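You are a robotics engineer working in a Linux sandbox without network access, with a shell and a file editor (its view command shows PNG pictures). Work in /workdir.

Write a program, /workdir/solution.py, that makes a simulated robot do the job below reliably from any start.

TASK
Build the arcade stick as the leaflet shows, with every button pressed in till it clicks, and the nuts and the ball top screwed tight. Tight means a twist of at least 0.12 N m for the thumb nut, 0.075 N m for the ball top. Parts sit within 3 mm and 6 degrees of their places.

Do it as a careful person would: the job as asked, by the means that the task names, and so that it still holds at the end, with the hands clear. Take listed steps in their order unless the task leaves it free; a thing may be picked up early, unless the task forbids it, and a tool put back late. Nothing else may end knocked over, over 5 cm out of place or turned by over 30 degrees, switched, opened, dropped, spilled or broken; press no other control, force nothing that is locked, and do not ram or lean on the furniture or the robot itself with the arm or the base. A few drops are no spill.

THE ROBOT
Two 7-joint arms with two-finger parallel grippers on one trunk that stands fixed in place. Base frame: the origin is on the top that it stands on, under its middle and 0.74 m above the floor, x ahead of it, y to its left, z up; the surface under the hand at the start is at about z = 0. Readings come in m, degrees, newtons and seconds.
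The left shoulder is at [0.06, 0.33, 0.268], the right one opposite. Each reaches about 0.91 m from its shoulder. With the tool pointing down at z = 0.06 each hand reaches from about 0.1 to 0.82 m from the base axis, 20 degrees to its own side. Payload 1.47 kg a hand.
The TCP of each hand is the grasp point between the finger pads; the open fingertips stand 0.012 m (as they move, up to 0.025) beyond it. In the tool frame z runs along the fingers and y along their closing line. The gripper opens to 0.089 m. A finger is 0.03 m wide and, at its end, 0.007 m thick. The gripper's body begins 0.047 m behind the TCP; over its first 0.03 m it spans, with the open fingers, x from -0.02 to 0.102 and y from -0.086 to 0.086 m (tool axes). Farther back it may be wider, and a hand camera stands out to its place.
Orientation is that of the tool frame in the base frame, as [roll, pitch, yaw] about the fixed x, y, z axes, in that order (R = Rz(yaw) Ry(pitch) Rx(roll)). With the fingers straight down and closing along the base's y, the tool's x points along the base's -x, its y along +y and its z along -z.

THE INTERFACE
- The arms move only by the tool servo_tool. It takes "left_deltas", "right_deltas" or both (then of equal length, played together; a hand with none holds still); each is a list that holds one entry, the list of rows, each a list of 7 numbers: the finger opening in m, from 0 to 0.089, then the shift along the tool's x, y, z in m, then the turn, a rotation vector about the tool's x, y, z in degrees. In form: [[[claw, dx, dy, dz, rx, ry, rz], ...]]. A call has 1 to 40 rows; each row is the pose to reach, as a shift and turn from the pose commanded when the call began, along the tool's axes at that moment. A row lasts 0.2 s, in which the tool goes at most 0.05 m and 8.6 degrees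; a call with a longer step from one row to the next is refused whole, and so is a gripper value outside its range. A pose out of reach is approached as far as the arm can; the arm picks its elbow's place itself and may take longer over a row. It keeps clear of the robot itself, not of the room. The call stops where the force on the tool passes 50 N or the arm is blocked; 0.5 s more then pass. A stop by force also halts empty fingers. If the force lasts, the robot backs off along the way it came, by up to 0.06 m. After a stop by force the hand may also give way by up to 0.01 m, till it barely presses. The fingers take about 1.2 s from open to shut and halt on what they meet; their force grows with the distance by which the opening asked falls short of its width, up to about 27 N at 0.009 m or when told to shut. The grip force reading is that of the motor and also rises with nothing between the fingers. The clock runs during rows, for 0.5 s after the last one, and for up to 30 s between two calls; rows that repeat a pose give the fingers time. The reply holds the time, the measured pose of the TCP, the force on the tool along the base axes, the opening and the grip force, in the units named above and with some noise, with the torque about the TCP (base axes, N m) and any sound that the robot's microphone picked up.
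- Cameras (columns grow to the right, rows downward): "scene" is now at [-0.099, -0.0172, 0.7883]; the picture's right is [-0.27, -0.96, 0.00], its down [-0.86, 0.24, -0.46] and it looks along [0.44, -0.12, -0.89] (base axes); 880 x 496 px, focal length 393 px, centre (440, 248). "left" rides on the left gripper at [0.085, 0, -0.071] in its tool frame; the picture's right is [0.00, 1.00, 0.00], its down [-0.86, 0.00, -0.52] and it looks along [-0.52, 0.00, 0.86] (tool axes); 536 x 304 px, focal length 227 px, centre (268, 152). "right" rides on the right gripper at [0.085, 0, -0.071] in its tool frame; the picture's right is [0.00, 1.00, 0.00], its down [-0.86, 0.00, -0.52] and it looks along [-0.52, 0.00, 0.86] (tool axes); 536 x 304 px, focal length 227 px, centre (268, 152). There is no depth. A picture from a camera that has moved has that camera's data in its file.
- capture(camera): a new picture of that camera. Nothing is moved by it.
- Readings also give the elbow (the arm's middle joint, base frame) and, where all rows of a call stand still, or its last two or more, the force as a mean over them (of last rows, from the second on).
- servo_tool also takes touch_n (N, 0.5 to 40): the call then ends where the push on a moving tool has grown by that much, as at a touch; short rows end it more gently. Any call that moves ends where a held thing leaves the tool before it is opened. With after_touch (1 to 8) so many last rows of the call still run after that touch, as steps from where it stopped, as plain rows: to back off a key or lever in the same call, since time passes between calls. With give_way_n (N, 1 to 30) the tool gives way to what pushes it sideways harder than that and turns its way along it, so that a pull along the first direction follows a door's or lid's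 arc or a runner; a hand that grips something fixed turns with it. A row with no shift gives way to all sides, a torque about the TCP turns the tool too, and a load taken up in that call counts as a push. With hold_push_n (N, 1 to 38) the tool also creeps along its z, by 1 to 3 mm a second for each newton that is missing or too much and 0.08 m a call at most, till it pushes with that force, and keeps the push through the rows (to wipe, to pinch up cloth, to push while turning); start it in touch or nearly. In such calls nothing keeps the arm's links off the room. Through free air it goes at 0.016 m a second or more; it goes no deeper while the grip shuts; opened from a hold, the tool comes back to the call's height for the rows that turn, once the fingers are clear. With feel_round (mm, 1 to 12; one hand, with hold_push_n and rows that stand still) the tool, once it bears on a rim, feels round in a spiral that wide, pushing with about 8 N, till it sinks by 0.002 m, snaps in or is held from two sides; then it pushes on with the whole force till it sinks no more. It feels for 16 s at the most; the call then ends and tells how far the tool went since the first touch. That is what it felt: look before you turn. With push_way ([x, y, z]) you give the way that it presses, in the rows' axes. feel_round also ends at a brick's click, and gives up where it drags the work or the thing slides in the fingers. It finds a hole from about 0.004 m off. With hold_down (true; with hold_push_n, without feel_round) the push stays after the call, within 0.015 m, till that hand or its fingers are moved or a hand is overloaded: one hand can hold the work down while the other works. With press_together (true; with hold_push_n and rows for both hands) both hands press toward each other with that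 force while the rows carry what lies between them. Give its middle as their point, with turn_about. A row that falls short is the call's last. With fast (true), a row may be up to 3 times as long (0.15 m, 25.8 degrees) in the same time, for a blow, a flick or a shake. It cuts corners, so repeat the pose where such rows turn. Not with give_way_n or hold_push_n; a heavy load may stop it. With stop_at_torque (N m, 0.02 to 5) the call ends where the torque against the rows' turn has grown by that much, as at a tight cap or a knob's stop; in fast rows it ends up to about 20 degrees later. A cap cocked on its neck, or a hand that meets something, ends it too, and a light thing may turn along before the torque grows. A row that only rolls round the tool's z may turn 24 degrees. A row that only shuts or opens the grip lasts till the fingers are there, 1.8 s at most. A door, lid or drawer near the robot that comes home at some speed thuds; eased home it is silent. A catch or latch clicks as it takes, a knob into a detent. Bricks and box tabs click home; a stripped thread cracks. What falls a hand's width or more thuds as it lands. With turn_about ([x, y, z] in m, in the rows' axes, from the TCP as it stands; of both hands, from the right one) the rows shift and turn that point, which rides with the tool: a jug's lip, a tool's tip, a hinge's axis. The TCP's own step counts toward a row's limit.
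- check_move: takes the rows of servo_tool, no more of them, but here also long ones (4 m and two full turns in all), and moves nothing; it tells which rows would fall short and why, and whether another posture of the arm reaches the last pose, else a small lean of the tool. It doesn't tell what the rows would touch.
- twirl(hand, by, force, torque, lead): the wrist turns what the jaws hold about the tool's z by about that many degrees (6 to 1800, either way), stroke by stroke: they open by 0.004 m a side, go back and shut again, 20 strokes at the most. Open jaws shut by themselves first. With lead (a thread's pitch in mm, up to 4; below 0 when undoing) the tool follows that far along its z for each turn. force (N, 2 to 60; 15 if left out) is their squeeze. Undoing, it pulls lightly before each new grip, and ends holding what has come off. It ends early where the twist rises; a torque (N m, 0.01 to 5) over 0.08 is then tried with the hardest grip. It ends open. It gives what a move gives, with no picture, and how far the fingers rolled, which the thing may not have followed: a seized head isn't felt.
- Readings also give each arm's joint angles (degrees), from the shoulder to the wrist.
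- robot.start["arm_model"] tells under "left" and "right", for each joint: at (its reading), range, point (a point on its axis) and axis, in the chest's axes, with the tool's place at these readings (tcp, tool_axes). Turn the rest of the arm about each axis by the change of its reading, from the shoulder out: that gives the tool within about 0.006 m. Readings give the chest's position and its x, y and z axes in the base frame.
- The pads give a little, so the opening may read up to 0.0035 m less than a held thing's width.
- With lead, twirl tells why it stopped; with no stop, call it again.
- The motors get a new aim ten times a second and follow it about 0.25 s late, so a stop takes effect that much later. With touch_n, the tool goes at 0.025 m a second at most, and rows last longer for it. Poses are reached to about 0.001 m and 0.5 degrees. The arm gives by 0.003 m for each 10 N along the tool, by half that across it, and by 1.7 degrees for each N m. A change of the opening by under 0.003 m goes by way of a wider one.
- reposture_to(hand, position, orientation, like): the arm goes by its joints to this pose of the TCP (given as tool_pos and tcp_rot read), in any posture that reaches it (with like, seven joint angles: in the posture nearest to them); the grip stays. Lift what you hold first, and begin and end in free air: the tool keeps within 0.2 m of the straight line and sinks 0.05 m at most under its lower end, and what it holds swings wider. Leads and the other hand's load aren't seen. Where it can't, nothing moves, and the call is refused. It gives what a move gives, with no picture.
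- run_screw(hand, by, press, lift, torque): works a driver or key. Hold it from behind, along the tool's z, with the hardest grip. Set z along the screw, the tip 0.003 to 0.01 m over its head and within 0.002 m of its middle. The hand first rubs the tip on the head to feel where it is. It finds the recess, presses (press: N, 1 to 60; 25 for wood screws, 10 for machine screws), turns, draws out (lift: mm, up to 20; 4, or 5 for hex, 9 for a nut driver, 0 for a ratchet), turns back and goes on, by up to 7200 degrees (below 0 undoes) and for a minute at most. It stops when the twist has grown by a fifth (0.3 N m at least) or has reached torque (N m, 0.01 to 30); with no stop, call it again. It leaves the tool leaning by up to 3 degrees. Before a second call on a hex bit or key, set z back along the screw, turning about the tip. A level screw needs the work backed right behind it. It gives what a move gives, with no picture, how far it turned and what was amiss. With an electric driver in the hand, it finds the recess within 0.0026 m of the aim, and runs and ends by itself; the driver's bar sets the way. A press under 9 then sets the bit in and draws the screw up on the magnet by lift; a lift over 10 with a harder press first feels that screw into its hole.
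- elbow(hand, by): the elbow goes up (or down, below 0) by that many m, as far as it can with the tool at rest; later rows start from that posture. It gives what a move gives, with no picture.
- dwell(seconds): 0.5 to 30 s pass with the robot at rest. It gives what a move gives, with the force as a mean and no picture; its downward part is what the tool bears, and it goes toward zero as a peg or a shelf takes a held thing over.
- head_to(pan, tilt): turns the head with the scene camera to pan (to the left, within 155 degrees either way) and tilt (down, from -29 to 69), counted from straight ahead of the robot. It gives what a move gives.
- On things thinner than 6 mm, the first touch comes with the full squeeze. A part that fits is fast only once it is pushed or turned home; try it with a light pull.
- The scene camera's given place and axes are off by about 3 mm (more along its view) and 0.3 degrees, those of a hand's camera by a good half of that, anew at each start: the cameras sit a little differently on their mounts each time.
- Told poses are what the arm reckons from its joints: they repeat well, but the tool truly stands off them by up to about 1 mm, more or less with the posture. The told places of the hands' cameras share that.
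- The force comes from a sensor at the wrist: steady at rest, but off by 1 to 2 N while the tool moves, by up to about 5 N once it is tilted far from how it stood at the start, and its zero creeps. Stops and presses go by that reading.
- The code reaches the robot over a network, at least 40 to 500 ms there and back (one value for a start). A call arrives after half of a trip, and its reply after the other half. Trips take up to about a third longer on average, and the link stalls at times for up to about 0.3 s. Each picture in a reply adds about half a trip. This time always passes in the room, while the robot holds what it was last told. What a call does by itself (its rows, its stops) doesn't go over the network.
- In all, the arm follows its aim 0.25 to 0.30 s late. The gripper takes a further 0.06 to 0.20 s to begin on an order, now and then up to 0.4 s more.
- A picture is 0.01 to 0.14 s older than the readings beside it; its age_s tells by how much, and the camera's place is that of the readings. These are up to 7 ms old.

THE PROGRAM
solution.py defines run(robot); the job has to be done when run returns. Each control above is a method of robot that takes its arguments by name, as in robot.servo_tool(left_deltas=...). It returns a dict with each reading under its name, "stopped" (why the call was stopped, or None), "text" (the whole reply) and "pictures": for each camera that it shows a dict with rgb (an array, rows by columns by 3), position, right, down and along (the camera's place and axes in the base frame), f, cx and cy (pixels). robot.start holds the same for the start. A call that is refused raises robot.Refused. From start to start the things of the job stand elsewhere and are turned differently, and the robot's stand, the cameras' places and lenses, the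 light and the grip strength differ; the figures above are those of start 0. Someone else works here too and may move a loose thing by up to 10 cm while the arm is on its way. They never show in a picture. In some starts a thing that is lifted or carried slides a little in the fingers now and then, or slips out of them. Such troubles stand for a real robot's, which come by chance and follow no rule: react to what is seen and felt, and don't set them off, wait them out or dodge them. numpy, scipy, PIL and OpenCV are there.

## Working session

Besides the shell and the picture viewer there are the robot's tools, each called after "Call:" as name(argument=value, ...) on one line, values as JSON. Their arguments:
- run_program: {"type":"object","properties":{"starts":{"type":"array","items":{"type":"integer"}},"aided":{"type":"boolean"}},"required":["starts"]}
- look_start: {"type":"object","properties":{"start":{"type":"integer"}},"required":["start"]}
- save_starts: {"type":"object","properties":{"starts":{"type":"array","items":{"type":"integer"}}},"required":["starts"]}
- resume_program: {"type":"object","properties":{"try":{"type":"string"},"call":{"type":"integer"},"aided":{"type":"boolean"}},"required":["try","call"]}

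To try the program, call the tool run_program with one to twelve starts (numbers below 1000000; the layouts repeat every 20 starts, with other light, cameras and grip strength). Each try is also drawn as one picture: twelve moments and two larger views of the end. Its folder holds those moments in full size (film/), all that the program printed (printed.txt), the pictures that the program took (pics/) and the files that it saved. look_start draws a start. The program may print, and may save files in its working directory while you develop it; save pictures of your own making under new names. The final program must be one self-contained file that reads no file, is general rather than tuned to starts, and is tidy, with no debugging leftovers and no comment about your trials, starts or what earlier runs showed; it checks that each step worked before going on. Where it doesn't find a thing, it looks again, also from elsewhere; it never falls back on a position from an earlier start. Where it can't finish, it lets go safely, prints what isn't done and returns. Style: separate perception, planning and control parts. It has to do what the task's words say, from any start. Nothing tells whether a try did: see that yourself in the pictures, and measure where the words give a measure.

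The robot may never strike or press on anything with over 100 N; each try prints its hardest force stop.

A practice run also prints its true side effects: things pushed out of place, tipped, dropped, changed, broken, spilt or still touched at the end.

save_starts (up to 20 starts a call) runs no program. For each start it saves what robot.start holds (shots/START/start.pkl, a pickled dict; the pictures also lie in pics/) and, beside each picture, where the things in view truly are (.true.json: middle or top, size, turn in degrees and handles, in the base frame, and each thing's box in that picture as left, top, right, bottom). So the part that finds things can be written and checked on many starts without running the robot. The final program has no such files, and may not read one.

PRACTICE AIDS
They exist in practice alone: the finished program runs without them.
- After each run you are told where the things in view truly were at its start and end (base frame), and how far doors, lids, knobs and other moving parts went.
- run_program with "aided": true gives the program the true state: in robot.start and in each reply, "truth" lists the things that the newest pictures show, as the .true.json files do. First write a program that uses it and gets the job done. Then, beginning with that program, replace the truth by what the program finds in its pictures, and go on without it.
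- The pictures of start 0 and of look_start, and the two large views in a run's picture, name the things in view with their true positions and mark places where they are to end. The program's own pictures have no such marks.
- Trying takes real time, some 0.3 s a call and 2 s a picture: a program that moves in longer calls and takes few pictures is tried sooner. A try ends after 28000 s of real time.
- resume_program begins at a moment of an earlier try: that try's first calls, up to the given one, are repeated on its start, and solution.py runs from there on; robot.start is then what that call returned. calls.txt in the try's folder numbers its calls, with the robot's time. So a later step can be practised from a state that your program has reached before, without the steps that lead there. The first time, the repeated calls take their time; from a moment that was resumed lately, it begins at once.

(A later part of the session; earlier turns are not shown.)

```bash
cd /workdir && cat src/scene.py src/grasps.py
```

```text
from finders import *
# ============================================================================
# Perception: what is known of the scene
# ============================================================================

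CASE_FLOOR = 0.008
PANEL_LEVEL = CASE.height + PANEL.height
KIT_BORDER = 0.35
ARM_FOOT = Solid(np.array([0.06, -0.33]), 0.009, 0.063)


@dataclass(eq=False)
class Part:
    """A loose part; `merit` tells how sure the find is, and `grain` is the size of a pixel in the picture that showed it.

    A `fallen` one was fitted from several sides, and may lie any way and at any height.
    """
    kind: Kind
    pose: Pose
    merit: float
    grain: float
    fallen: bool = False

    @property
    def standing(self):
        return self.pose.tilt < 0.1

    @property
    def turn_shows(self):
        """Whether a turn about the vertical changes how the part looks and is to be taken."""
        return bool(self.kind.symmetry) or self.kind is not BALL and abs(self.pose.R[2, 2]) < 0.95

    def solids(self):
        if self.standing:
            return solids_of(self.kind, self.pose)
        points = corners(self.kind, self.pose)
        centre, size, yaw = cv2.minAreaRect(points[:, :2].astype(np.float32))
        return [Solid(np.array(centre), points[:, 2].max(), 0.005, np.array(size) / 2 - 0.005, yaw)]


def solid_of(kind, pose):
    return Solid(pose.p, pose.p[2] + kind.height, kind.radius, kind.half, pose.yaw)


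def solids_of(kind, pose):
    if kind in BUTTONS:
        return [Solid(pose.p, pose.p[2] + 0.024, kind.radius), Solid(pose.p, pose.p[2] + kind.height, kind.radius - 0.004)]
    return [solid_of(kind, pose)] + [Solid(pose.p, pose.p[2] + 0.083, 0.005)] * (kind is LEVER)


def stand_under(kind, pose):
    """The wooden stand that the panel or the washer lies on."""
    if kind is WASHER:
        return [Solid(pose.p, 0.014, 0.014)]
    rails = [Solid(pose((u, 0, 0)), 0.012, 0.002, (0.004, 0.05), pose.yaw) for u in (-0.062, 0.062)]
    return rails + [Solid(pose.p, 0.004, 0.0, (0.062, 0.008), pose.yaw)]


class Scene:
    """The room, the case with what is mounted in it (kind and pose in the case's frame), and the loose parts.

    `homes` are the poses in which parts were taken from their stands. Of the `upset` kinds, a part has been out of hand,
    so a new find need not stand upright. `decoys` are patches of colour (kind and place) that turned out to be no part.
    """

    def __init__(self, room):
        self.room = room
        self.case = None
        self.mounted = []
        self.loose = []
        self.homes = {}
        self.upset = set()
        self.decoys = []

    def missing(self, kind):
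        return kind.count - sum(other is kind for other, _ in self.mounted)

    @property
    def closed(self):
        return not self.missing(PANEL)

    def solids(self, without=None):
        """Everything on the table that the hand has to keep clear of."""
        if self.case is None:
            return [Solid(np.zeros(2), 0.09, half=(1, 1))]
        solids = [Solid(np.array([0, self.case.p[1] + KIT_BORDER + 0.52]), 0.065, half=(1, 0.5)), ARM_FOOT]
        if not self.closed:
            for u, v, half in ((106, 0, (4, 75)), (-106, 0, (4, 75)), (0, 71, (110, 4)), (0, -71, (110, 4))):
                solids.append(Solid(self.case((u * MM, v * MM, 0)), CASE.height, 0, np.array(half) * MM, self.case.yaw))
        solids += [Solid(self.case(np.r_[stud * MM, 0]), 0.063, 0.003) for stud in STUDS]
        solids += [solid for kind, pose in self.homes.items() for solid in stand_under(kind, pose)]
        solids += [solid for kind, seat in self.mounted for solid in solids_of(kind, self.case @ seat)]
        solids += [solid for part in self.loose if part is not without for solid in part.solids()]
        if without is not None and without.fallen:
            foot = corners(without.kind, without.pose)[:, 2].min()
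            solids = [solid for solid in solids if solid.top > foot + 0.004 or solid.plan_distance(without.pose.p) > 0]
        return solids

    def floor_at(self, points):
        """The height of the table, or of the case's floor or the panel, at these places."""
        return (solid_of(CASE, self.case).plan_distance(points) < 0) * (PANEL_LEVEL if self.closed else CASE_FLOOR)

    def likely(self, points):
        """How likely a loose part stands at these places: not at all in fixed things, less so among the neighbouring kit."""
        ground = points * (1, 1, 0)
        free = (self.room.distance(ground) > 0.003) & (norm(ground - (0.015, 0, 0)) > 0.075)
        for solid in [solid_of(CASE, self.case), ARM_FOOT] + [part.solids()[0] for part in self.of_kind(PANEL)]:
            free &= solid.plan_distance(points) > 0.003
        return free * np.where(self.foreign(points), 0.6, 1.0)

    def foreign(self, points):
        return points[..., 1] > self.case.p[1] + KIT_BORDER

    def in_plain_view(self, picture, part):
        corners = part.pose(np.vstack(part.kind.shape.pieces)[::5])
        ray = np.linspace(part.pose.raised(0.7 * part.kind.height).p, picture.eye, 40)
        blockers = self.solids(without=part) + [solid_of(CASE, self.case)]
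        return picture.sees(corners).mean() > 0.85 and all(solid.distance(ray).min() > 0.002 for solid in blockers)

    def update(self, picture, held=None):
        """Brings the loose parts up to date with what the picture shows."""
        if held is not PANEL and PANEL not in self.upset:
            self._update_panel(picture)
        fallen = [corners(part.kind, part.pose) for part in self.loose if part.fallen]
        picture = picture.without([self.case(PANEL_PRINT[0] + CASE.height * UP), *fallen])
        found = [Part(kind, fit.pose, merit(kind, fit) * fit.seen ** 0.3 - 0.3 * self.foreign(fit.pose.p), picture.pixel_size(fit.pose.p))
                 for kind, fit in find_parts(picture, [kind for kind in LOOSE_KINDS if self.missing(kind)], self.likely)]
        found = [new for new in found if new.kind not in self.upset
                 or any(norm(new.pose.p - part.pose.p) < 0.012 for part in self.of_kind(new.kind) if not part.fallen)]
        for part in [part for part in self.loose if part.kind is not PANEL and not part.fallen]:
            rivals = [new for new in found if overlap(new.kind, new.pose, part.kind, part.pose)]
            grain = picture.pixel_size(part.pose.p)
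            if rivals:
                moved = rivals[0].kind is part.kind and norm(rivals[0].pose.p - part.pose.p) > 0.008 and rivals[0].merit > 0.85
                keep = self._worth(part) > max(map(self._worth, rivals)) and not (moved and grain < 1.5 * part.grain)
                found = [new for new in found if not (keep and new in rivals)]
            else:
                doubted = grain < 0.75 * part.grain or colour_share(picture, part.kind.shape, part.pose, part.kind.colours) < 0.04
                keep = not (doubted and self.in_plain_view(picture, part))
            if not keep:
                self.loose.remove(part)
        self.loose += found
        for kind in LOOSE_KINDS:
            spare = self.of_kind(kind)[self.missing(kind) - (held is kind):]
            self.loose = [part for part in self.loose if part not in spare or part.merit > 0.8]

    def confirm(self, picture, part):
        """Takes in a close picture of a part; returns the part as it shows there, or None if it has gone."""
        kind = part.kind
        self.update(picture)
        if part.fallen:
            return self._confirm_fallen(picture, part)
        there = [other for other in self.loose if overlap(other.kind, other.pose, kind, part.pose)]
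        same = [other for other in there if other.kind is kind and norm(other.pose.p - part.pose.p) < 0.012]
        if there and not same:
            return None
        fit = refine([picture], kind.shape, (same or [part])[0].pose, SLIDE_AND_TURN if kind.symmetry else SLIDE, (5, 2.5, 1.5, 1.5))
        self.loose = [other for other in self.loose if other not in same]
        if merit(kind, fit) < (0.5 if same else 0.8):
            return None
        self.loose.append(Part(kind, fit.pose, merit(kind, fit), picture.pixel_size(fit.pose.p)))
        return self.loose[-1]

    def _confirm_fallen(self, picture, part):
        self.loose.remove(part)
        fit = refine([picture], ALL_ROUND[part.kind], part.pose, SLIDE_AND_TURN if part.turn_shows else SLIDE, (4, 2.5, 1.5, 1.5))
        log('   fallen seen', (fit.pose.p - part.pose.p) / MM, round(fit.quality, 2), round(fit.seen, 2))  # DEV
        if fit.quality < 0.35:
            return None
        part.pose = fit.pose
        self.loose.append(part)
        return part

    def lacking(self, kind):
        """Whether fewer parts of this kind have been found than are still to be mounted."""
        return len(self.of_kind(kind)) < self.missing(kind)

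    def past_known(self, picture, kind):
        """The picture without the parts that are accounted for, to seek one of this kind in."""
        known = [corners(part.kind, part.pose) for part in self.loose if part.merit > 0.8 and part.kind is not PANEL or part.kind is kind]
        return picture.without(known + [piece for other in self.mounted if other[0] is not PANEL for piece in self.showing(*other)])

    def strays(self, picture, kind):
        """The places where the picture seems to show a further part of this kind, in any stance; the likeliest first."""
        picture, fits = self.past_known(picture, kind), []
        for floor in {0.0, float(self.floor_at(self.case.p))}:
            level = floor + (0.025 if kind in (PANEL, LEVER) else min(kind.height / 2, 0.015))
            colour, cells = colour_from_above([picture], level, kind.colours), table_grid(level)
            colour *= (self.floor_at(cells) == floor) * (self.room.distance(cells) > 0.005)
            for place in peaks(cv2.filter2D(colour, -1, colour_filter(kind)), 0.08, 0.03, 3 if kind.symmetry else 6):
                fits.append(fit_fallen([picture], kind, place + level * UP, floor))
        fits = [fit for fit in fits if fit.quality > 0.35 and self.room.distance(fit.pose(patch_of(kind))) > 0
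                and colour_share(picture, ALL_ROUND[kind], fit.pose, kind.colours) > least_colour(kind)]
        log('   strays', kind.name, [(*(f.pose.p / MM).round().astype(int).tolist(), round(f.pose.tilt), round(f.quality, 2), round(f.seen, 2)) for f in fits])  # DEV
        return [fit.pose(patch_of(kind)) for fit in sorted(fits, key=lambda fit: -fit.quality * fit.seen)]

    def is_decoy(self, kind, place):
        return any(other is kind and norm(decoy[:2] - place[:2]) < 0.012 for other, decoy in self.decoys)

    def identify(self, pictures, kind, place):
        """Takes in close pictures of a stray patch; returns whether it is a part of this kind."""
        pictures, floor = [self.past_known(picture, kind) for picture in pictures], float(self.floor_at(place))
        fit = fit_fallen(pictures, kind, place, floor) if pictures else Fit(Pose(), 0.0, 0.0)
        log('   identify', kind.name, fit.pose.p / MM, 'axis', fit.pose.R[:, 2], round(fit.pose.tilt, 1), round(fit.quality, 2), round(fit.seen, 2))  # DEV
        if fit.quality < 0.43 or fit.seen < 0.4:
            self.decoys.append((kind, place))
            return False
        pose = fit.pose
        if pose.tilt < (3 if kind is PANEL else 12):
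            pose = upright(pose.p, pose.yaw)
            pose = pose.raised(floor - pose.p[2]) if pose.p[2] < floor + 0.003 else pose
        self.loose = [part for part in self.loose if part.merit > 0.8 or norm(part.pose.p[:2] - place[:2]) > 0.025]
        self.loose.append(Part(kind, pose, 2.0, 0.001, fallen=True))
        return True

    @staticmethod
    def _worth(part):
        return part.merit - 0.3 * np.log2(part.grain)

    def _update_panel(self, picture):
        for part in self.candidates(PANEL):
            fit = refine([picture], PANEL.shape, part.pose, SLIDE_AND_TURN, (4, 2.5, 1.5))
            if fit.seen > 0.45 and fit.quality < 0.3:
                self.loose.remove(part)
            elif fit.seen > 0.45:
                part.pose = fit.pose
        if not self.closed and not self.candidates(PANEL):
            self.add_panel(find_panel([picture]))

    def add_panel(self, fit):
        if fit is not None:
            self.loose = [part for part in self.loose if part.kind is not PANEL] + [Part(PANEL, fit.pose, fit.quality, 0.001)]

    def take(self, part):
        """Notes that a part has been lifted; its stand stays."""
        self.loose = [other for other in self.loose if other is not part]
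        if part.kind in STAND_HEIGHT and part.pose.p[2] > 0.005 and not part.fallen:
            self.homes[part.kind] = part.pose

    def of_kind(self, kind):
        return sorted((part for part in self.loose if part.kind is kind), key=lambda part: -part.merit)

    def candidates(self, kind):
        """The loose parts that may be of this kind, the likeliest first; from afar, the ball looks like an orange button."""
        alike = [part for part in self.loose if {part.kind, kind} == {ORANGE, BALL} and part.grain > 0.001]
        return self.of_kind(kind) + sorted(alike, key=lambda part: part.merit)

    def track_case(self, picture):
        """Fits the case, or the panel on it, to the picture; returns whether that worked."""
        hidden = [piece for kind, seat in self.mounted if kind is not PANEL for piece in self.showing(kind, seat)]
        picture = picture.without(hidden)
        shape = PANEL.shape.placed(Pose(CASE.height * UP)) if self.closed else CASE.shape
        fit = refine([picture], shape, self.case, SLIDE_AND_TURN, (3.5, 2.5, 1.5, 1.5), count=400, trust=6)
        log('   case', fit.pose.p[:2] / MM, round(fit.pose.yaw, 2), round(fit.quality, 2), round(fit.seen, 2))  # DEV
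        if fit.quality < 0.35 or fit.seen < 0.12:
            return False
        self.case = fit.pose
        return True

    def refind_case(self, picture):
        """Looks for the case anywhere in the picture; returns whether it is there."""
        fit = find_panel([picture], CASE.height) if self.closed else find_case([picture])
        if fit is not None:
            self.case = upright(fit.pose.p * (1, 1, 0), fit.pose.yaw)
        return fit is not None

    def locate(self, picture, kind, seat):
        """Where the picture shows a part of this kind, if that is about at `seat`; else None."""
        if kind is PANEL:
            fit = refine([picture], PANEL.shape, self.case @ seat, SLIDE_AND_TURN, (4, 2.5, 1.5), count=400)
            log('   sits panel', (fit.pose.p - (self.case @ seat).p) / MM, round(fit.quality, 2), round(fit.seen, 2))  # DEV
            return fit.pose if fit.quality > 0.5 and norm(fit.pose.p - (self.case @ seat).p) < 0.0025 else None
        shape = Shape(self.showing(kind, seat), kind.shape.contrast)
        picture = picture.without([piece for other in self.mounted if other[0] is SLEEVE and kind is WASHER for piece in self.showing(*other)])
        fit = refine([picture], shape, Pose(), SLIDE, (4, 2.5, 1.5))
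        coloured = colour_share(picture, shape, fit.pose, kind.colours)
        log('   sits', kind.name, fit.pose.p[:2] / MM, round(fit.quality, 2), round(fit.seen, 2), 'colour', round(coloured, 2))  # DEV
        if fit.quality > 0.4 and norm(fit.pose.p) < 0.0028 and (kind not in (TEAL, ORANGE) or coloured > 0.3):
            return fit.pose @ self.case @ seat
        return None

    def showing(self, kind, seat):
        """The pieces of a mounted part that are not under the panel."""
        floor = PANEL_LEVEL if self.closed else 0.0
        pieces = [piece for piece in kind.shape.placed(self.case @ seat).pieces if piece[:, 2].max() > floor]
        return [np.maximum(piece, (-np.inf, -np.inf, floor)) for piece in pieces]
from planning import *
# ============================================================================
# Planning: grasps, seats and views
# ============================================================================

@dataclass
class Handling:
    """How a kind is held and put in. Heights of the part's foot are over the table.

    width: what the grip reads on it; contact: height of the grip over its foot; depth: how far the fingertips reach below that;
    meets: foot height where it first can bear on something; enters: foot height to lower it to; seat: foot height when done.
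    """
    width: float
    contact: float
    depth: float
    meets: float
    enters: float
    seat: float
    play: float = 0.014


HANDLING = {
    LEVER: Handling(0.052, 0.032, 0.007, 0.022, 0.008, 0.008),
    BOARD: Handling(0.040, 0.006, 0.004, 0.022, 0.013, 0.013),
    PANEL: Handling(0.0595, 0.003, 0.005, 0.063, 0.048, 0.048, play=0.0085),
    NUT: Handling(0.0195, 0.0105, 0.0065, 0.063, 0.056, 0.051),
    TEAL: Handling(0.0328, 0.022, 0.006, 0.051, 0.044, 0.030),
    ORANGE: Handling(0.0328, 0.022, 0.006, 0.051, 0.044, 0.030),
    WHITE: Handling(0.0268, 0.022, 0.006, 0.051, 0.044, 0.030),
    SLEEVE: Handling(0.0136, 0.030, 0.008, 0.091, 0.042, 0.042),
    WASHER: Handling(0.0375, 0.0012, 0.0032, 0.091, 0.0545, 0.051),
    BALL: Handling(0.0347, 0.0148, 0.0098, 0.091, 0.085, 0.082)}


LEANS = (-58, -53, -48, -35, -20, 20, 30, 36, 48)


def seat_at(kind, spot):
    """Where a part belongs, in the case's frame; `spot` is in mm."""
    return Pose([*np.array(spot) * MM, HANDLING[kind].seat])


def entry_to(kind, seat):
    """Where the fingers leave a part, before it is pressed or screwed home."""
    return seat.raised(HANDLING[kind].enters - HANDLING[kind].seat)


def fingers_at(point, R, width, depth, inset, floor):
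    """The tool pose with axes R whose fingertips reach `depth` beyond `point` and stay above `floor`.

    Leaning fingers hold the point `inset` below their middle line.
    """
    lower_edge = np.sign(np.round(-R[2, 0], 3))
    tool = Pose(point - R @ (lower_edge * inset, 0, fingertip(width) - depth), R)
    return tool.raised(max(floor - lowest_finger(tool, width), 0))


def lowest_finger(tool, width):
    return tool([(x, 0, fingertip(width)) for x in (-FINGER_HALF_WIDTH, FINGER_HALF_WIDTH)])[:, 2].min()


def pinch(kind, pose, heading, pitch, inset=0.0, floor=0.0):
    """The tool pose that grips an upright part from outside."""
    handling = HANDLING[kind]
    depth = min(handling.depth, 0.005) if pitch else handling.depth
    floor += min(0.0015, handling.contact - 0.0017)
    return fingers_at(pose.raised(handling.contact).p, tool_down(heading, pitch), handling.width, depth, inset, floor)


def panel_pinch(pose, flipped, pitch):
    """The tool pose that dips a corner of each finger into a hole of the panel, to pinch the web between them."""
    back, front = WHITE_HOLES[0], ORANGE_HOLES[0]
    across = unit(back - front)
    middle = (back - 12.3 * across + front + 15.3 * across) / 2 * MM
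    R = tool_down(bearing(across) - 90 + 180 * flipped, pitch if flipped else -pitch)
    dip = min(HANDLING[PANEL].depth, pose((*middle, PANEL.height))[2] - 0.0003)
    corner = (FINGER_HALF_WIDTH if flipped else -FINGER_HALF_WIDTH, 0, fingertip(0.061))
    return pose @ Pose(np.r_[middle, PANEL.height - dip] - R @ corner, R)


def grasps(kind, pose, pitches=(0,), inset=0.0, floor=0.0):
    """Tool poses that take an upright part, with their costs."""
    if kind is PANEL:
        return [(panel_pinch(pose, flipped, pitch), abs(pitch - 42) / 4 + flipped) for flipped in (0, 1) for pitch in (42, 36, 48)]
    headings = pose.yaw + np.arange(0, 360, {LEVER: 90, BOARD: 180}.get(kind, 15))
    return [(pinch(kind, pose, heading, pitch, inset, floor), lean_cost(pitch)) for heading in headings for pitch in pitches]


def lean_cost(pitch):
    return abs(pitch) / 15 + (pitch < 0)


def closing_lines(kind, pose):
    """The ways to close the fingers on a part that lies any way: level lines, with the width and the point to grip at."""
    handling, axis = HANDLING[kind], pose.R[:, 2]
    waist = pose((0, 0, min(handling.contact, 0.022)))
    if kind.symmetry:
        ways = [([pose.R[:, k]], 2 * kind.half[k], waist) for k in (0, 1)]
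    elif kind is BALL or abs(axis[2]) > 0.95:
        ways = [(rot_z(np.arange(0, 180, 15))[:, 0], handling.width, waist)]
    else:
        ways = [([unit(np.cross(UP, axis))], handling.width, waist), ([axis], kind.height, pose((0, 0, kind.height / 2)))]
    return [(lines, width, point) for lines, width, point in ways if abs(lines[0][2]) < 0.35]


def righting_grasps(kind, pose, lines, width, point):
    """Tool poses that take a fallen part, the cheaper the more upright it can be set down from them."""
    floor, options = corners(kind, pose)[:, 2].min() + 0.0015, []
    for line, side, pitch, aside in itertools.product(lines, (90, -90), (0, *LEANS), (0, 0.01, -0.01) if kind.symmetry else (0,)):
        tool = fingers_at(point + aside * np.cross(UP, line), tool_down(bearing(line) + side, pitch), width, 0.005, 0.004, floor)
        options.append((tool, lean_cost(pitch) + 300 * abs(aside) + footings(kind, tool, tool.inverse() @ pose)[0][1]))
    return options


@dataclass
class Manner:
    """A way to take a part: tool poses with costs, what the grip will read, and how much wider the fingers come down.

    Unless the manner is `direct`, the part has to be set down and taken anew.
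    """
    options: list
    width: float
    play: float
    cost: float = 0.0
    direct: bool = False


def manners(part, reluctance):
    """The ways to take the part, the cheapest first; leaning to take an upright one costs `reluctance` more."""
    kind, pose, handling = part.kind, part.pose, HANDLING[part.kind]
    if kind is PANEL:
        return [Manner(grasps(kind, pose), handling.width, handling.play, direct=True)]
    if not part.standing:
        return [Manner(righting_grasps(kind, pose, lines, width, point), width, play, cost)
                for play, cost in ((handling.play, 0), (0.007, 4)) for lines, width, point in closing_lines(kind, pose)]
    floor = pose.p[2] * part.fallen
    return [Manner(grasps(kind, pose, floor=floor), handling.width, handling.play, direct=True),
            Manner(grasps(kind, pose, LEANS, 0.007, floor), handling.width, handling.play, reluctance),
            Manner(grasps(kind, pose, LEANS, -0.007, floor), handling.width, 0.008, reluctance + 5)]


def footings(kind, taken, in_hand):
    """Tool poses that let the held part go on the table at the origin, with their costs; the best first.

    It is stood upright if the hand stays clear of the table for that; else it gets a quarter turn, or lies as it was `taken`.
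    """
    lay = taken @ in_hand
    turns = [unit(np.cross(lay.R[:, 2], UP)) * lay.tilt] + [angle * taken.R[:, 1] for angle in (0, 90, -90) if lay.tilt > 25]
    options = []
    for turn in turns:
        pose = Pose(R=rot_vec(turn) @ lay.R)
        tool = pose.raised(-corners(kind, pose)[:, 2].min()) @ in_hand.inverse()
        palm = (tool(PALM_SPHERES[:, :3])[:, 2] - PALM_SPHERES[:, 3]).min()
        fall, lean = max(-lowest_finger(tool, HANDLING[kind].width), 0.018 - palm, 0), 180 - tool.tilt
        if not turn.any() or lean < 59 and fall < 0.014 and not 1 < pose.tilt < 60:
            options.append((tool.raised(fall), pose.tilt / 5 + lean / 30 + 200 * fall))
    return sorted(options, key=lambda option: option[1]) or [(taken.shifted(-lay.p * (1, 1, 0)), 40.0)]


def placings(kind, target, in_hand):
    """Tool poses that bring the held part to `target`."""
    return [target @ Pose(R=rot_z(turn)) @ in_hand.inverse() for turn in np.arange(0, 360, kind.symmetry or 15)]


def with_view_of(scene, tools):
    """Costs for tool poses over the case: the camera sees the open case best from its rim, the panel from its middle."""
    off_middle = [norm((tool(CAMERA_IN_TOOL.p) - scene.case.p)[:2]) for tool in tools]
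    return [(tool, 15 * off if scene.closed else 50 * max(0.095 - off, 0)) for tool, off in zip(tools, off_middle)]


def room_at(scene, points):
    """How far these places on the table are from the nearest thing."""
    solids = scene.solids() + [solid_of(CASE, scene.case)]
    return np.min([scene.room.distance(points * (1, 1, 0))] + [solid.plan_distance(points) for solid in solids], 0)


def free_spots(scene, kind, near, count):
    """Places on the table where a part can be stood and taken from straight above, with their costs."""
    points = table_grid(0.0)[::6, ::6].reshape(-1, 3)
    points = points[(points[:, 0] > 0.13) & (points[:, 0] < 0.47) & (points[:, 1] > scene.room.wall_y + 0.15)]
    points = points[norm(points[:, :2] - ARM_FOOT.centre) > 0.26]
    cost = 150 * np.maximum(kind.reach + 0.04 - room_at(scene, points), 0) + 3 * norm((points - near)[:, :2])
    spots = []
    for k in np.argsort(cost):
        if len(spots) < count and all(norm(points[k] - spot) > 0.06 for spot, _ in spots):
            spots.append((points[k], cost[k]))
    return spots


def load_spheres(kind, in_hand):
    """Spheres (tool frame) round a held part."""
    if kind is PANEL:
        spheres = [(x, y, 0.0015, 0.018) for x in np.linspace(-0.1, 0.1, 7) for y in np.linspace(-0.065, 0.065, 5)]
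    else:
        spheres = [(0, 0, kind.height / 2, max(kind.reach, kind.height / 2))]
    spheres = np.array(spheres)
    return np.c_[in_hand(spheres[:, :3]), spheres[:, 3]]


def views(target, distance, aside=(0,), best_pitch=-31):
    """Tool poses from which the camera sees `target`, by one of the angles `aside` off its middle, with their costs."""
    options = []
    for heading, pitch, angle in itertools.product(range(0, 360, 30), (-46, -31, -15, 0), aside):
        R = tool_down(heading, pitch)
        camera = Pose(R=R) @ CAMERA_IN_TOOL
        cost = abs(pitch - best_pitch) / 10 + abs(angle) / 12 + abs(best_pitch) / 10 * abs(np.sin(np.radians(heading)))
        options.append((Pose(target - distance * camera.R @ rot_y(angle)[:, 2] - camera.p, R), cost))
    return options
```

```bash
cd /workdir && cat src/planning.py src/robot_model.py src/parts.py
```

```text
from scene import *
# ============================================================================
# Planning: postures and routes
# ============================================================================

@dataclass
class Site:
    """A planned visit: the posture at the hover point, the tool poses there and at the work, and the line between them."""
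    q: np.ndarray
    hover: Pose
    work: Pose
    way_up: np.ndarray
    cost: float


class Planner:
    """Chooses postures and joint-space routes for one arm that keep clear of the room, the things and the robot."""

    LINK_MARGIN = (0.014, 0.045)
    PALM_MARGIN = (0.004, 0.025)
    FINGER_MARGIN = (0.0005, 0.008)
    TRAVEL_MARGIN = (0.012, 0.03)
    SELF_MARGIN = (0.022, 0.034)
    LINK_FLOOR = 0.09
    STRAIGHT_WRIST = 15.0
    CLUTTER_HEIGHT = 0.03
    LIMIT_MARGIN = np.array([8, 8, 8, 3, 8, 8, 10])

    def __init__(self, kin, scene, rest_of_robot):
        self.kin = kin
        self.scene = scene
        self.rest_of_robot = rest_of_robot
        self.shunned = []
        self.random = np.random.default_rng(0)

    def slack(self, q, width, solids, load=None, travelling=False):
        """Clearance of postures `q`: below 0 is too close, 1 or more is ample."""
        fingers = finger_spheres(width)
        hand = np.vstack([PALM_SPHERES, fingers] + ([] if load is None else [load]))
        centres, radii = self.kin.spheres(q, hand)
        n_links, n_palm = len(self.kin.link_of), len(PALM_SPHERES)
        link_of = np.r_[self.kin.link_of, np.full(len(hand), 6)]
        margin = np.array([self.LINK_MARGIN] * n_links + [self.PALM_MARGIN] * n_palm
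                          + [self.FINGER_MARGIN] * (len(hand) - n_palm))
        margin[link_of == 5] = (0.01, 0.03)
        if travelling:
            margin = np.maximum(margin, self.TRAVEL_MARGIN)
        gap = self.scene.room.distance(centres)
        floor = np.select([link_of == 0, link_of < 6], [-1.0, self.LINK_FLOOR], self.CLUTTER_HEIGHT if travelling else -0.01)
        floor[n_links:n_links + n_palm] = self.CLUTTER_HEIGHT if travelling else 0.01
        gap = np.minimum(gap, centres[..., 2] - floor)
        hand_centres = centres[..., n_links:, :]
        low, high = hand_centres.reshape(-1, 3).min(0), hand_centres.reshape(-1, 3).max(0)
        for solid in solids:
            reach = norm(np.array(solid.half)) + solid.radius + 0.06
            if solid.top > low[2] - 0.06 and norm(solid.centre[:2] - np.clip(solid.centre[:2], low[:2], high[:2])) < reach:
                gap[..., n_links:] = np.minimum(gap[..., n_links:], solid.distance(hand_centres))
        slack = ((gap - radii - margin[:, 0]) / (margin[:, 1] - margin[:, 0]))[..., link_of > 0].min(-1)

        others = np.vstack([self.rest_of_robot, self.kin.foot_guard])
        gaps = [self._gap(centres[..., link_of > 0, :], radii[link_of > 0], others[:, :3], others[:, 3])]
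        for near, far in ((link_of <= 1, link_of >= 4), (link_of == 1, link_of == 3), (link_of == 2, link_of >= 5), (link_of == 3, link_of == 6)):
            gaps.append(self._gap(centres[..., near, :], radii[near], centres[..., far, :], radii[far]))
        own = (np.min(gaps, 0) - self.SELF_MARGIN[0]) / (self.SELF_MARGIN[1] - self.SELF_MARGIN[0])
        return np.minimum(slack, own)

    @staticmethod
    def _gap(a, ra, b, rb):
        a, b = a.astype(np.float32), b.astype(np.float32)
        square = np.sum(a * a, -1)[..., None] + np.sum(b * b, -1)[..., None, :] - 2 * a @ np.swapaxes(b, -1, -2)
        return (np.sqrt(np.maximum(square, 0)) - (ra[:, None] + rb).astype(np.float32)).min((-1, -2))

    def strain(self, q):
        """Penalty for postures near the joint limits or a singularity, with the wrist bent back or the elbow swung out."""
        near_limit = np.maximum(1 - self.kin.limit_gap(q) / (3 * self.LIMIT_MARGIN), 0) ** 2
        J = self.kin.jacobian(q) * np.array([1, 1, 1, 0.25, 0.25, 0.25])[:, None]
        weakest = np.sqrt(np.maximum(np.linalg.eigvalsh(J @ np.swapaxes(J, -1, -2))[..., 0], 0))
        axes, origins = self.kin.frames(q)
        swing, behind = axes[3][..., 2, 1], np.maximum(-0.15 - origins[3][..., 0], 0)
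        bent_back = q[..., 5] < self.STRAIGHT_WRIST
        return (4 * near_limit.sum(-1) + 8 * np.maximum(1 - weakest / 0.07, 0) ** 2 + 3 * swing ** 2 + 25 * behind + 4 * bent_back
                + np.maximum(np.abs(q[..., 1]) - 60, 0) / 5 + np.maximum(8 - np.abs(q[..., 1]), 0) / 5)

    def sites(self, options, now, width, solids, rise, load=None, spin=0.0, slanted=False):
        """Yields ways to work at one of `options` (pose, extra cost), coming down from `rise` above it; good ones first.

        With `spin`, the tool must also be free to roll that many degrees to either side.
        With `slanted`, it comes down on a line that leans half as much as the tool.
        """
        ways_up = np.array([UP - slanted * pose.R[:, 2] for pose, _ in options])
        ways_up /= ways_up[:, 2:]
        batches = [self.kin.postures(pose) for pose, _ in options]
        q = np.concatenate(batches)
        which = np.concatenate([np.full(len(b), k) for k, b in enumerate(batches)])
        fits = (self.kin.limit_gap(q) > self.LIMIT_MARGIN + spin * np.eye(7)[6]).all(1)
        q, which = q[fits], which[fits]
        if not len(q):
            return
        cost = self.strain(q) + np.array([extra for _, extra in options])[which]
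        for posture in self.shunned:
            cost += 20 * (np.abs(q - posture)[:, :6].max(1) < 20)
        if now is not None:
            cost += np.abs(q - now)[:, :6].max(1) / 50 + np.abs(q - now)[:, 6] / 150
        slack = np.concatenate([self.slack(chunk, width, solids) for chunk in np.array_split(q, len(q) // 300 + 1)])
        order = np.argsort(np.where(slack > 0, cost + self._crowding(slack), np.inf))[:(slack > 0).sum()]
        for first in range(0, min(len(order), 900), 60):
            batch = order[first:first + 60]
            hovers, extra = self._approaches(q[batch], width, solids, rise * ways_up[which[batch]], load, spin)
            for k in np.argsort(cost[batch] + extra)[:min(np.isfinite(extra).sum(), 4)]:
                work, way_up = options[which[batch[k]]][0], ways_up[which[batch[k]]]
                yield Site(hovers[k], work.shifted(rise * way_up), work, way_up, float(cost[batch[k]] + extra[k]))

    def can_sink(self, q, shift, way_up, width, solids):
        """Whether the tool can go on from posture `q` by `shift`, sideways first and then down."""
        down = shift[2] * way_up
        above = self.kin.follow(q, shift - down, steps=1)[-1]
        return self.slack(self.kin.follow(above, down, steps=5), width, solids).min() > -0.15

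    def _approaches(self, q, width, solids, rise, load, spin):
        """The hover postures that lead down to `q`, and their extra costs; infinite where the way isn't free."""
        path = self.kin.follow(q, rise, steps=5)
        rolls = [self.kin.follow(q, np.zeros(3), way * spin * UP, steps=int(spin / 20) + 1) for way in (1, -1) if spin]
        checked = np.concatenate([path, *rolls])
        slack = np.minimum(self.slack(checked, width, solids).min(0), self.slack(path[-1], width, solids, load, True) + 0.01)
        ends = self.kin.frames(path[[0, -1]])[1][6]
        fits = (self.kin.limit_gap(checked) > self.LIMIT_MARGIN / 2).all((0, 2)) & (norm(ends[1] - ends[0] - rise) < 0.004)
        return path[-1], np.where(fits & (slack > 0), self._crowding(slack) + self.strain(path[-1]) / 2, np.inf)

    @staticmethod
    def _crowding(slack):
        return 8 * np.maximum(1 - slack, 0) ** 2

    def route(self, start, goal, width, solids, load=None):
        """Postures to pass through on the way from `start` to `goal`, or None."""
        def slack(q):
            return self.slack(q, width, solids, load, travelling=True)

        ends = np.array([start, goal])
        allowed = np.minimum(slack(ends) - 0.05, 0)

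        def clear(a, b):
            line = np.linspace(a, b, int(np.abs(b - a).max() / 2.5) + 2)
            near_end = np.abs(line[:, None] - ends).max(-1) < 25
            need = np.where(near_end, allowed, 0).min(1)
            coarse = slice(len(line) // 8, None, len(line) // 4 + 1)
            return bool((slack(line[coarse]) >= need[coarse]).all() and (slack(line) >= need).all())

        if clear(start, goal):
            return self._split([start, goal])
        lifted = [self.kin.follow(ends, h * UP)[-1] for h in (0.06, 0.14)]
        middle = [(pair[0] + pair[1]) / 2 for pair in lifted]
        for spread in (12, 30, 60):
            blend = self.random.random((150, 1))
            vias = lifted[0][0] * blend + lifted[0][1] * (1 - blend) + self.random.normal(0, spread, (150, 7))
            vias = np.vstack(middle + lifted + [vias])
            vias = vias[(self.kin.limit_gap(vias) > self.LIMIT_MARGIN / 2).all(1)]
            vias = vias[slack(vias) > 0.3]
            length = norm(vias - start) + norm(vias - goal) + 150 * (1 + self.kin.frames(vias)[0][6][:, 2, 2])
            vias = vias[np.argsort(length)[:30]]
            from_start, to_goal = [], []
            for via in vias:
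                first, second = clear(start, via), clear(via, goal)
                if first and second:
                    return self._split([start, via, goal])
                from_start += [via] * first
                to_goal += [via] * second
            for a, b in sorted(itertools.product(from_start, to_goal), key=lambda ab: norm(ab[0] - ab[1]))[:40]:
                if clear(a, b):
                    return self._split([start, a, b, goal])
        return None

    def _split(self, postures):
        """Cuts the legs that the robot would refuse: where the tool strays, and long ones with the wrist bent back."""
        result = []
        for a, b in zip(postures, postures[1:]):
            track = self.kin.frames(np.linspace(a, b, 15))[1][6]
            strays = norm(track - np.linspace(track[0], track[-1], 15)).max() > 0.14
            sinks = track[:, 2].min() < min(track[0, 2], track[-1, 2]) - 0.03
            awkward = min(a[5], b[5]) < self.STRAIGHT_WRIST and np.abs(b - a)[:6].max() > 40
            result += self._split([a, (a + b) / 2, b]) if strays or sinks or awkward else [b]
        return result


from geometry import *
# ============================================================================
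# The robot's build
# ============================================================================

FULL_OPEN = 0.089
FINGER_HALF_WIDTH = 0.015
CAMERA_IN_TOOL = Pose([0.085, 0.0, -0.071], [[0, -0.8567, -0.5158], [1, 0, 0], [0, -0.5158, 0.8567]])


def fingertip(width):
    """How far the fingertips stand beyond the TCP at this opening."""
    return np.sqrt(0.055 ** 2 - (width / 2 - 0.0095) ** 2) - 0.0305


def sphere_chain(a, b, radius):
    """Rows of x, y, z, radius (m) that fill a capsule given in mm."""
    a, b = np.array(a, float), np.array(b, float)
    steps = np.linspace(0, 1, int(np.ceil(norm(b - a) / radius)) + 1)[:, None]
    return np.c_[a + steps * (b - a), np.full(len(steps), radius)] * MM


def finger_spheres(width):
    half, tip = width / 2 / MM, fingertip(width) / MM
    rows = []
    for side in (1, -1):
        rows += [(x, side * (half + 3.3), tip - z, 3.6) for x in (-12, -4, 4, 12) for z in (3.6, 12)]
        rows += [(x, side * (half + 6), tip - z, 7) for x in (-7, 7) for z in (17, 31)]
        rows += [(0, side * (half + y), tip - z, 14) for y, z in ((8, 46), (22, 59), (34, 68))]
    return np.array(rows) * MM


PALM_SPHERES = np.array([
    (0, -30, -68, 25), (0, 0, -68, 25), (0, 30, -68, 25), (0, -20, -100, 34), (0, 20, -100, 34), (0, 0, -135, 46),
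    (0, 0, -170, 50), (-38, 0, -100, 29), (62, 0, -105, 14), (92, 0, -82, 22)]) * MM

LINK_CAPSULES = [
    (0, (0, 0, -180), (0, 0, -20), 52), (0, (0, -10, 0), (0, 68, 0), 52),
    (1, (0, 70, 40), (0, 70, 115), 48), (1, (0, 20, 125), (0, 0, 190), 48),
    (2, (0, 5, 235), (20, 10, 280), 47), (2, (52, 19, 293), (52, -20, 293), 52),
    (3, (0, -70, 0), (-5, -72, 8), 52), (3, (-35, -85, 40), (-80, -84, 85), 39), (3, (-80, -50, 98), (-80, 0, 100), 47),
    (3, (-79, 0, 140), (-78, 0, 180), 44),
    (4, (0, 0, -150), (0, -30, -112), 40), (4, (0, -56, -78), (0, -56, -40), 31), (4, (0, 0, 0), (0, -50, 0), 41),
    (5, (0, 19, 0), (-78, 2, -4), 41), (5, (-40, 0, 28), (-76, 0, 52), 40)]

HEAD_POLE = np.vstack([sphere_chain((0, 0, 10), (0, 0, 30), 62), sphere_chain((0, 0, 105), (58, 0, 105), 30),
                       sphere_chain((0, 0, 130), (-160, 0, 740), 28), sphere_chain((-125, 0, 830), (-125, 0, 831), 100)])


class Kinematics:
    """One arm: its frames for given joint angles, and its postures for a given tool pose."""

    UPPER = np.array([0.0525, 0.0, 0.293])
    FORE = np.array([-0.0775, 0.0, 0.3425])
    HAND = np.array([-0.076, 0.0, 0.247])

    def __init__(self, model, chest):
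        self.shoulder = np.array(model['point'][0]) + chest
        odd = np.sign(model['axis'][0][2])
        self.sign = np.array([odd, 1, odd, 1, odd, 1, odd])
        self.low, self.high = np.array(model['range'], float).T
        chains = [(link, sphere_chain(a, b, r) * (1, odd, 1, 1)) for link, a, b, r in LINK_CAPSULES]
        self.links = [np.vstack([c for link, c in chains if link == k]) for k in range(6)]
        self.link_of = np.concatenate([np.full(len(s), k) for k, s in enumerate(self.links)])
        self.foot_guard = np.r_[self.shoulder + (0.014, 0, -0.208), 0.049]

    def frames(self, q):
        """Axes and origins of the seven links; the last is the tool."""
        a = np.asarray(q, float) * self.sign
        axes = [rot_z(a[..., 0])]
        for j in range(1, 7):
            axes.append(axes[-1] @ (rot_y(a[..., j]) if j % 2 else rot_z(a[..., j] + (180 if j == 6 else 0))))
        shoulder = np.broadcast_to(self.shoulder, a.shape[:-1] + (3,))
        elbow = shoulder + axes[2] @ self.UPPER
        wrist = elbow + axes[3] @ self.FORE
        return axes, [shoulder, shoulder, shoulder, elbow, wrist, wrist, wrist + axes[5] @ self.HAND]

    def tool(self, q):
        axes, origins = self.frames(q)
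        return Pose(origins[6], axes[6])

    def spheres(self, q, hand):
        """Centres and radii of the spheres round the links, followed by those of `hand` (tool frame)."""
        axes, origins = self.frames(q)
        groups = self.links + [hand]
        centres = [s[:, :3] @ np.swapaxes(R, -1, -2) + o[..., None, :] for s, R, o in zip(groups, axes, origins)]
        return np.concatenate(centres, -2), np.concatenate([s[:, 3] for s in groups])

    def jacobian(self, q):
        axes, origins = self.frames(q)
        spin = np.stack([axes[j][..., 1 if j % 2 else 2] * self.sign[j] for j in range(7)], -2)
        lever = origins[6][..., None, :] - np.stack(origins, -2)
        return np.swapaxes(np.concatenate([np.cross(spin, lever), spin], -1), -1, -2)

    def follow(self, q, shift, turn=(0, 0, 0), steps=4):
        """Joint angles along a straight tool move, taking the least joint motion as the servo does."""
        twist = np.concatenate(np.broadcast_arrays(shift, np.radians(turn)), -1)[..., None] / steps

        def advance(at):
            J = self.jacobian(at)
            Jt = np.swapaxes(J, -1, -2)
            return np.degrees(Jt @ np.linalg.inv(J @ Jt + 1e-7 * np.eye(6)) @ twist)[..., 0]

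        path = [np.array(q, float)]
        for _ in range(steps):
            path.append(path[-1] + advance(path[-1] + advance(path[-1]) / 2))
        return np.stack(path)

    def limit_gap(self, q):
        return np.minimum(q - self.low, self.high - q)

    def postures(self, pose, step=4.0):
        """Joint angles, sampled along the arm's free motion, that put the tool at `pose`."""
        psi = np.radians(np.arange(0, 360, step))[:, None]
        z = pose.R[:, 2]
        x6 = np.cos(psi) * pose.R[:, 0] + np.sin(psi) * pose.R[:, 1]
        span = pose.p - self.HAND[2] * z - self.HAND[0] * x6 - self.shoulder
        upper, fore = norm(self.UPPER), norm(self.FORE)
        with np.errstate(invalid='ignore'):
            bend = np.arccos((norm(span) ** 2 - upper ** 2 - fore ** 2) / (2 * upper * fore))
            q4 = np.degrees(bend + np.arctan2(*self.UPPER[::2]) - np.arctan2(*self.FORE[::2]))
            local = self.UPPER @ rot_y(q4) + self.FORE
            along, across = span @ z, np.sum(span * x6, 1)
            spread = np.arccos(local[:, 2] / np.hypot(along, across))
        found = []
        for side in (1, -1):
            t = (np.arctan2(across, along) + side * spread)[:, None]
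            z4 = np.cos(t) * z + np.sin(t) * x6
            x4 = unit(span - local[:, 2:] * z4) * np.sign(local[:, :1])
            y4, y6 = np.cross(z4, x4), np.cross(z, x6)
            R3 = np.stack([x4, y4, z4], -1) @ rot_y(-q4)
            q5 = np.arctan2(-np.sum(y6 * x4, 1), np.sum(y6 * y4, 1))
            for lean in (1, -1):
                q1 = np.arctan2(lean * R3[:, 1, 2], lean * R3[:, 0, 2])
                q2 = lean * np.arccos(np.clip(R3[:, 2, 2], -1, 1))
                q3 = np.arctan2(lean * R3[:, 2, 1], -lean * R3[:, 2, 0])
                found.append(np.degrees(np.stack([q1, q2, q3, np.radians(q4), q5, -t[:, 0], -psi[:, 0] - np.pi], 1)))
        q = np.concatenate(found)
        q = q[np.isfinite(q).all(1)] * self.sign
        q[:, [0, 2, 4, 5, 6]] = wrap(q[:, [0, 2, 4, 5, 6]])
        return q[(self.limit_gap(q) > 0).all(1)]


from robot_model import *
# ============================================================================
# The kit. A part's frame has its origin in the middle of its underside;
# for the case, the panel and the board, x runs to the leaflet's right and y to its back.
# ============================================================================

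def drum(radius, low, high=None, at=(0, 0)):
    """Corners of an upright cylinder, or of a flat disc, given in mm."""
    a = np.linspace(0, 2 * np.pi, 48, endpoint=False)
    rim = np.c_[np.cos(a), np.sin(a)] * radius + at
    return np.vstack([np.c_[rim, np.full(len(a), z)] for z in {low, low if high is None else high}]) * MM


def block(xs, ys, zs):
    """Corners of a box, or of a flat rectangle, given in mm."""
    return np.array(list(itertools.product(xs, ys, zs)), float) * MM


def dome(radius, centre_z):
    heights = radius * np.sin(np.radians(np.arange(-84, 90, 7)))
    return np.vstack([drum(np.sqrt(radius ** 2 - h ** 2), centre_z + h) for h in heights if centre_z + h >= 0])


def slab(half_x, half_y, corner, low, high=None):
    """Corners of a box, or of a flat rectangle, with rounded upright edges, given in mm."""
    return np.vstack([drum(corner, low, high, (sx * (half_x - corner), sy * (half_y - corner)))[::4]
                      for sx in (1, -1) for sy in (1, -1)])


ANY = np.zeros(3)
DARKER = np.full(3, 1 / 3)
BLUER = np.array([0.7, 0.0, -0.7])


@dataclass
class Shape:
    """Convex `pieces` from the bottom up, and `sunk` ones that show only through the last of them.

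    `contrast` tells for the first pieces how they differ in colour from what surrounds them.
    """
    pieces: list
    contrast: tuple = ()
    sunk: tuple = ()

    def placed(self, pose):
        return Shape([pose(piece) for piece in self.pieces], self.contrast, tuple(pose(piece) for piece in self.sunk))


def button_shape(flange, contrast=()):
    body = np.vstack([drum(flange - 3.8, 0), drum(flange - 2.1, 2.7, 21)])
    return Shape([drum(flange - 0.2, 21.3, 22.9), body, drum(flange - 0.8, 24.1), drum(flange - 3.9, 27.3)], contrast)


def button_all_round(flange):
    rim = np.vstack([drum(flange - 0.2, 21.3, 22.9), drum(flange - 0.8, 24.1)])
    return Shape([drum(flange - 3.8, 0), np.vstack([drum(flange - 3.8, 0), drum(flange - 2.1, 2.7, 21)]), rim, drum(flange - 3.9, 24.1, 27.3)])


@dataclass(eq=False)
class Kind:
    """A kind of part: how many there are, its look and its size. A `symmetry` of 0 means that it is round."""
    name: str
    count: int
    shape: Shape
    colours: tuple
    height: float
    radius: float = 0.0
    half: tuple = (0.0, 0.0)
    symmetry: float = 0.0

    @property
    def reach(self):
        return self.radius + float(norm(np.array(self.half)))


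STUDS = np.array([(-98, 63), (98, 63), (98, -63), (-98, -63)])
LEVER_AT = np.array([-58, -6])
BOARD_AT = np.array([40, 30])
TEAL_HOLES = np.array([(2, 2), (40, 10), (78, 6)])
ORANGE_HOLES = np.array([(2, -36), (40, -28), (78, -32)])
WHITE_HOLES = np.array([(-8, 50), (25, 50), (58, 50)])

PANEL_PRINT = [slab(110, 75, 6, 3), block((-86, 86), (-68, -64), (3,)), drum(33, 3, at=LEVER_AT), drum(29.5, 3, at=LEVER_AT)]
PANEL_CONTRAST = (-DARKER, -BLUER, BLUER, -BLUER)
PANEL_HOLES = [drum(radius, 3, at=at) for radius, holes in
               ((11.2, [LEVER_AT]), (15.45, TEAL_HOLES), (15.45, ORANGE_HOLES), (12.4, WHITE_HOLES)) for at in holes]

CASE_WALLS = np.vstack([slab(106.5, 71.5, 6, 0), slab(109, 74, 6, 4, 44), slab(109.5, 74.5, 6, 48)])

CASE = Kind('case', 1, Shape([CASE_WALLS, slab(101.7, 66.7, 12, 48)], (BLUER, -BLUER, -BLUER), (slab(102.8, 67.8, 12, 8.2),)),
            ('navy',), 0.048, half=(0.11, 0.075), symmetry=360)
PANEL = Kind('panel', 1, Shape(PANEL_PRINT + PANEL_HOLES, PANEL_CONTRAST), ('pale teal',), 0.003, half=(0.11, 0.075), symmetry=360)
LEVER = Kind('lever unit', 1, Shape([block((-24.9, 24.9), (-24.9, 24.9), (0, 16.5)), block((-25.6, 25.6), (-25.6, 25.6), (32, 33.7)),
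                                     drum(4.25, 34, 73), drum(2.7, 73, 82.5)], (DARKER,)),
             ('dark', 'white', 'red'), 0.034, half=(0.026, 0.026), symmetry=90)
BOARD = Kind('encoder board', 1, Shape([block((-33, 33), (-19.9, 19.9), (0, 1.3)), block((-5.8, 5.8), (-5.8, 5.8), (2.9,)),
                                        drum(2.3, 1.3, at=(-26.1, 0)), drum(2.3, 1.3, at=(26.1, 0)),
                                        block((-12, 12), (10.7, 20), (10.5,)), block((-26, 26), (-20.1, -12.8), (1.6, 11.2))]),
             ('blue',), 0.011, half=(0.033, 0.02), symmetry=360)
NUT = Kind('thumb nut', 4, Shape([drum(9.9, 4.8, 16), drum(2.3, 16)], (ANY, DARKER)), ('brass',), 0.016, 0.01)
TEAL = Kind('teal button', 3, button_shape(16.3), ('teal',), 0.029, 0.0165)
ORANGE = Kind('orange button', 3, button_shape(16.3), ('orange',), 0.029, 0.0165)
WHITE = Kind('white button', 3, button_shape(13.6, (-DARKER,)), ('white',), 0.029, 0.0135)
SLEEVE = Kind('shaft sleeve', 1, Shape([drum(6.4, 0, 37.5)], (DARKER,)), ('dark',), 0.038, 0.007)
WASHER = Kind('dust washer', 1, Shape([drum(19, 0, 1.9), drum(7, 1.9)]), ('dim',), 0.003, 0.019)
BALL = Kind('ball top', 1, Shape([dome(17.25, 14.85)]), ('orange',), 0.032, 0.0175)
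BUTTONS = (TEAL, ORANGE, WHITE)
LOOSE_KINDS = [LEVER, BOARD, NUT, TEAL, ORANGE, WHITE, SLEEVE, WASHER, BALL]
STAND_HEIGHT = {PANEL: 0.012, WASHER: 0.010}

ALL_ROUND = {kind: Shape(kind.shape.pieces) for kind in (PANEL, LEVER, BOARD, WASHER)} | {
    NUT: Shape([drum(2.3, 0), drum(6.7, 0, 4.8), *NUT.shape.pieces]), SLEEVE: Shape([drum(6.4, 0, 37.5)]),
    TEAL: button_all_round(16.3), ORANGE: button_all_round(16.3), WHITE: button_all_round(13.6), BALL: Shape(BALL.shape.pieces)}


def corners(kind, pose):
    return pose(np.vstack(ALL_ROUND[kind].pieces))


@dataclass
class Solid:
    """An upright prism on the table: a rectangle (`half`) grown by `radius`, up to height `top`."""
    centre: np.ndarray
    top: float
    radius: float = 0.0
    half: tuple = (0.0, 0.0)
    yaw: float = 0.0

    def plan_distance(self, points):
        local = np.abs((points[..., :2] - self.centre[:2]) @ rot_z(self.yaw)[:2, :2]) - self.half
        return norm(np.maximum(local, 0)) + np.minimum(local.max(-1), 0) - self.radius

    def distance(self, points):
        side, above = self.plan_distance(points), points[..., 2] - self.top
        return np.hypot(np.maximum(side, 0), np.maximum(above, 0)) + np.minimum(np.maximum(side, above), 0)


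@dataclass
class Room:
    """The fixed surroundings: the wall on the right, and the leaflets (y from, y to, x of the foot) that lean at the back."""
    wall_y: float
    leaflets: list

    LEAFLET_NORMAL = np.array([-0.81, 0.0, 0.587])
    LEAFLET_HEIGHT = 0.27
    LEAFLET_DEPTH = 0.19

    def distance(self, points):
        x, y, z = np.moveaxis(points, -1, 0)
        gap = np.minimum(y - self.wall_y, min(foot for *_, foot in self.leaflets) + self.LEAFLET_DEPTH - x)
        for low, high, foot in self.leaflets:
            front = np.maximum((points - (foot, 0, 0)) @ self.LEAFLET_NORMAL, z - self.LEAFLET_HEIGHT)
            beside = np.maximum(low - y, y - high)
            gap = np.minimum(gap, np.hypot(np.maximum(front, 0), np.maximum(beside, 0)) + np.minimum(np.maximum(front, beside), 0))
        return gap
```

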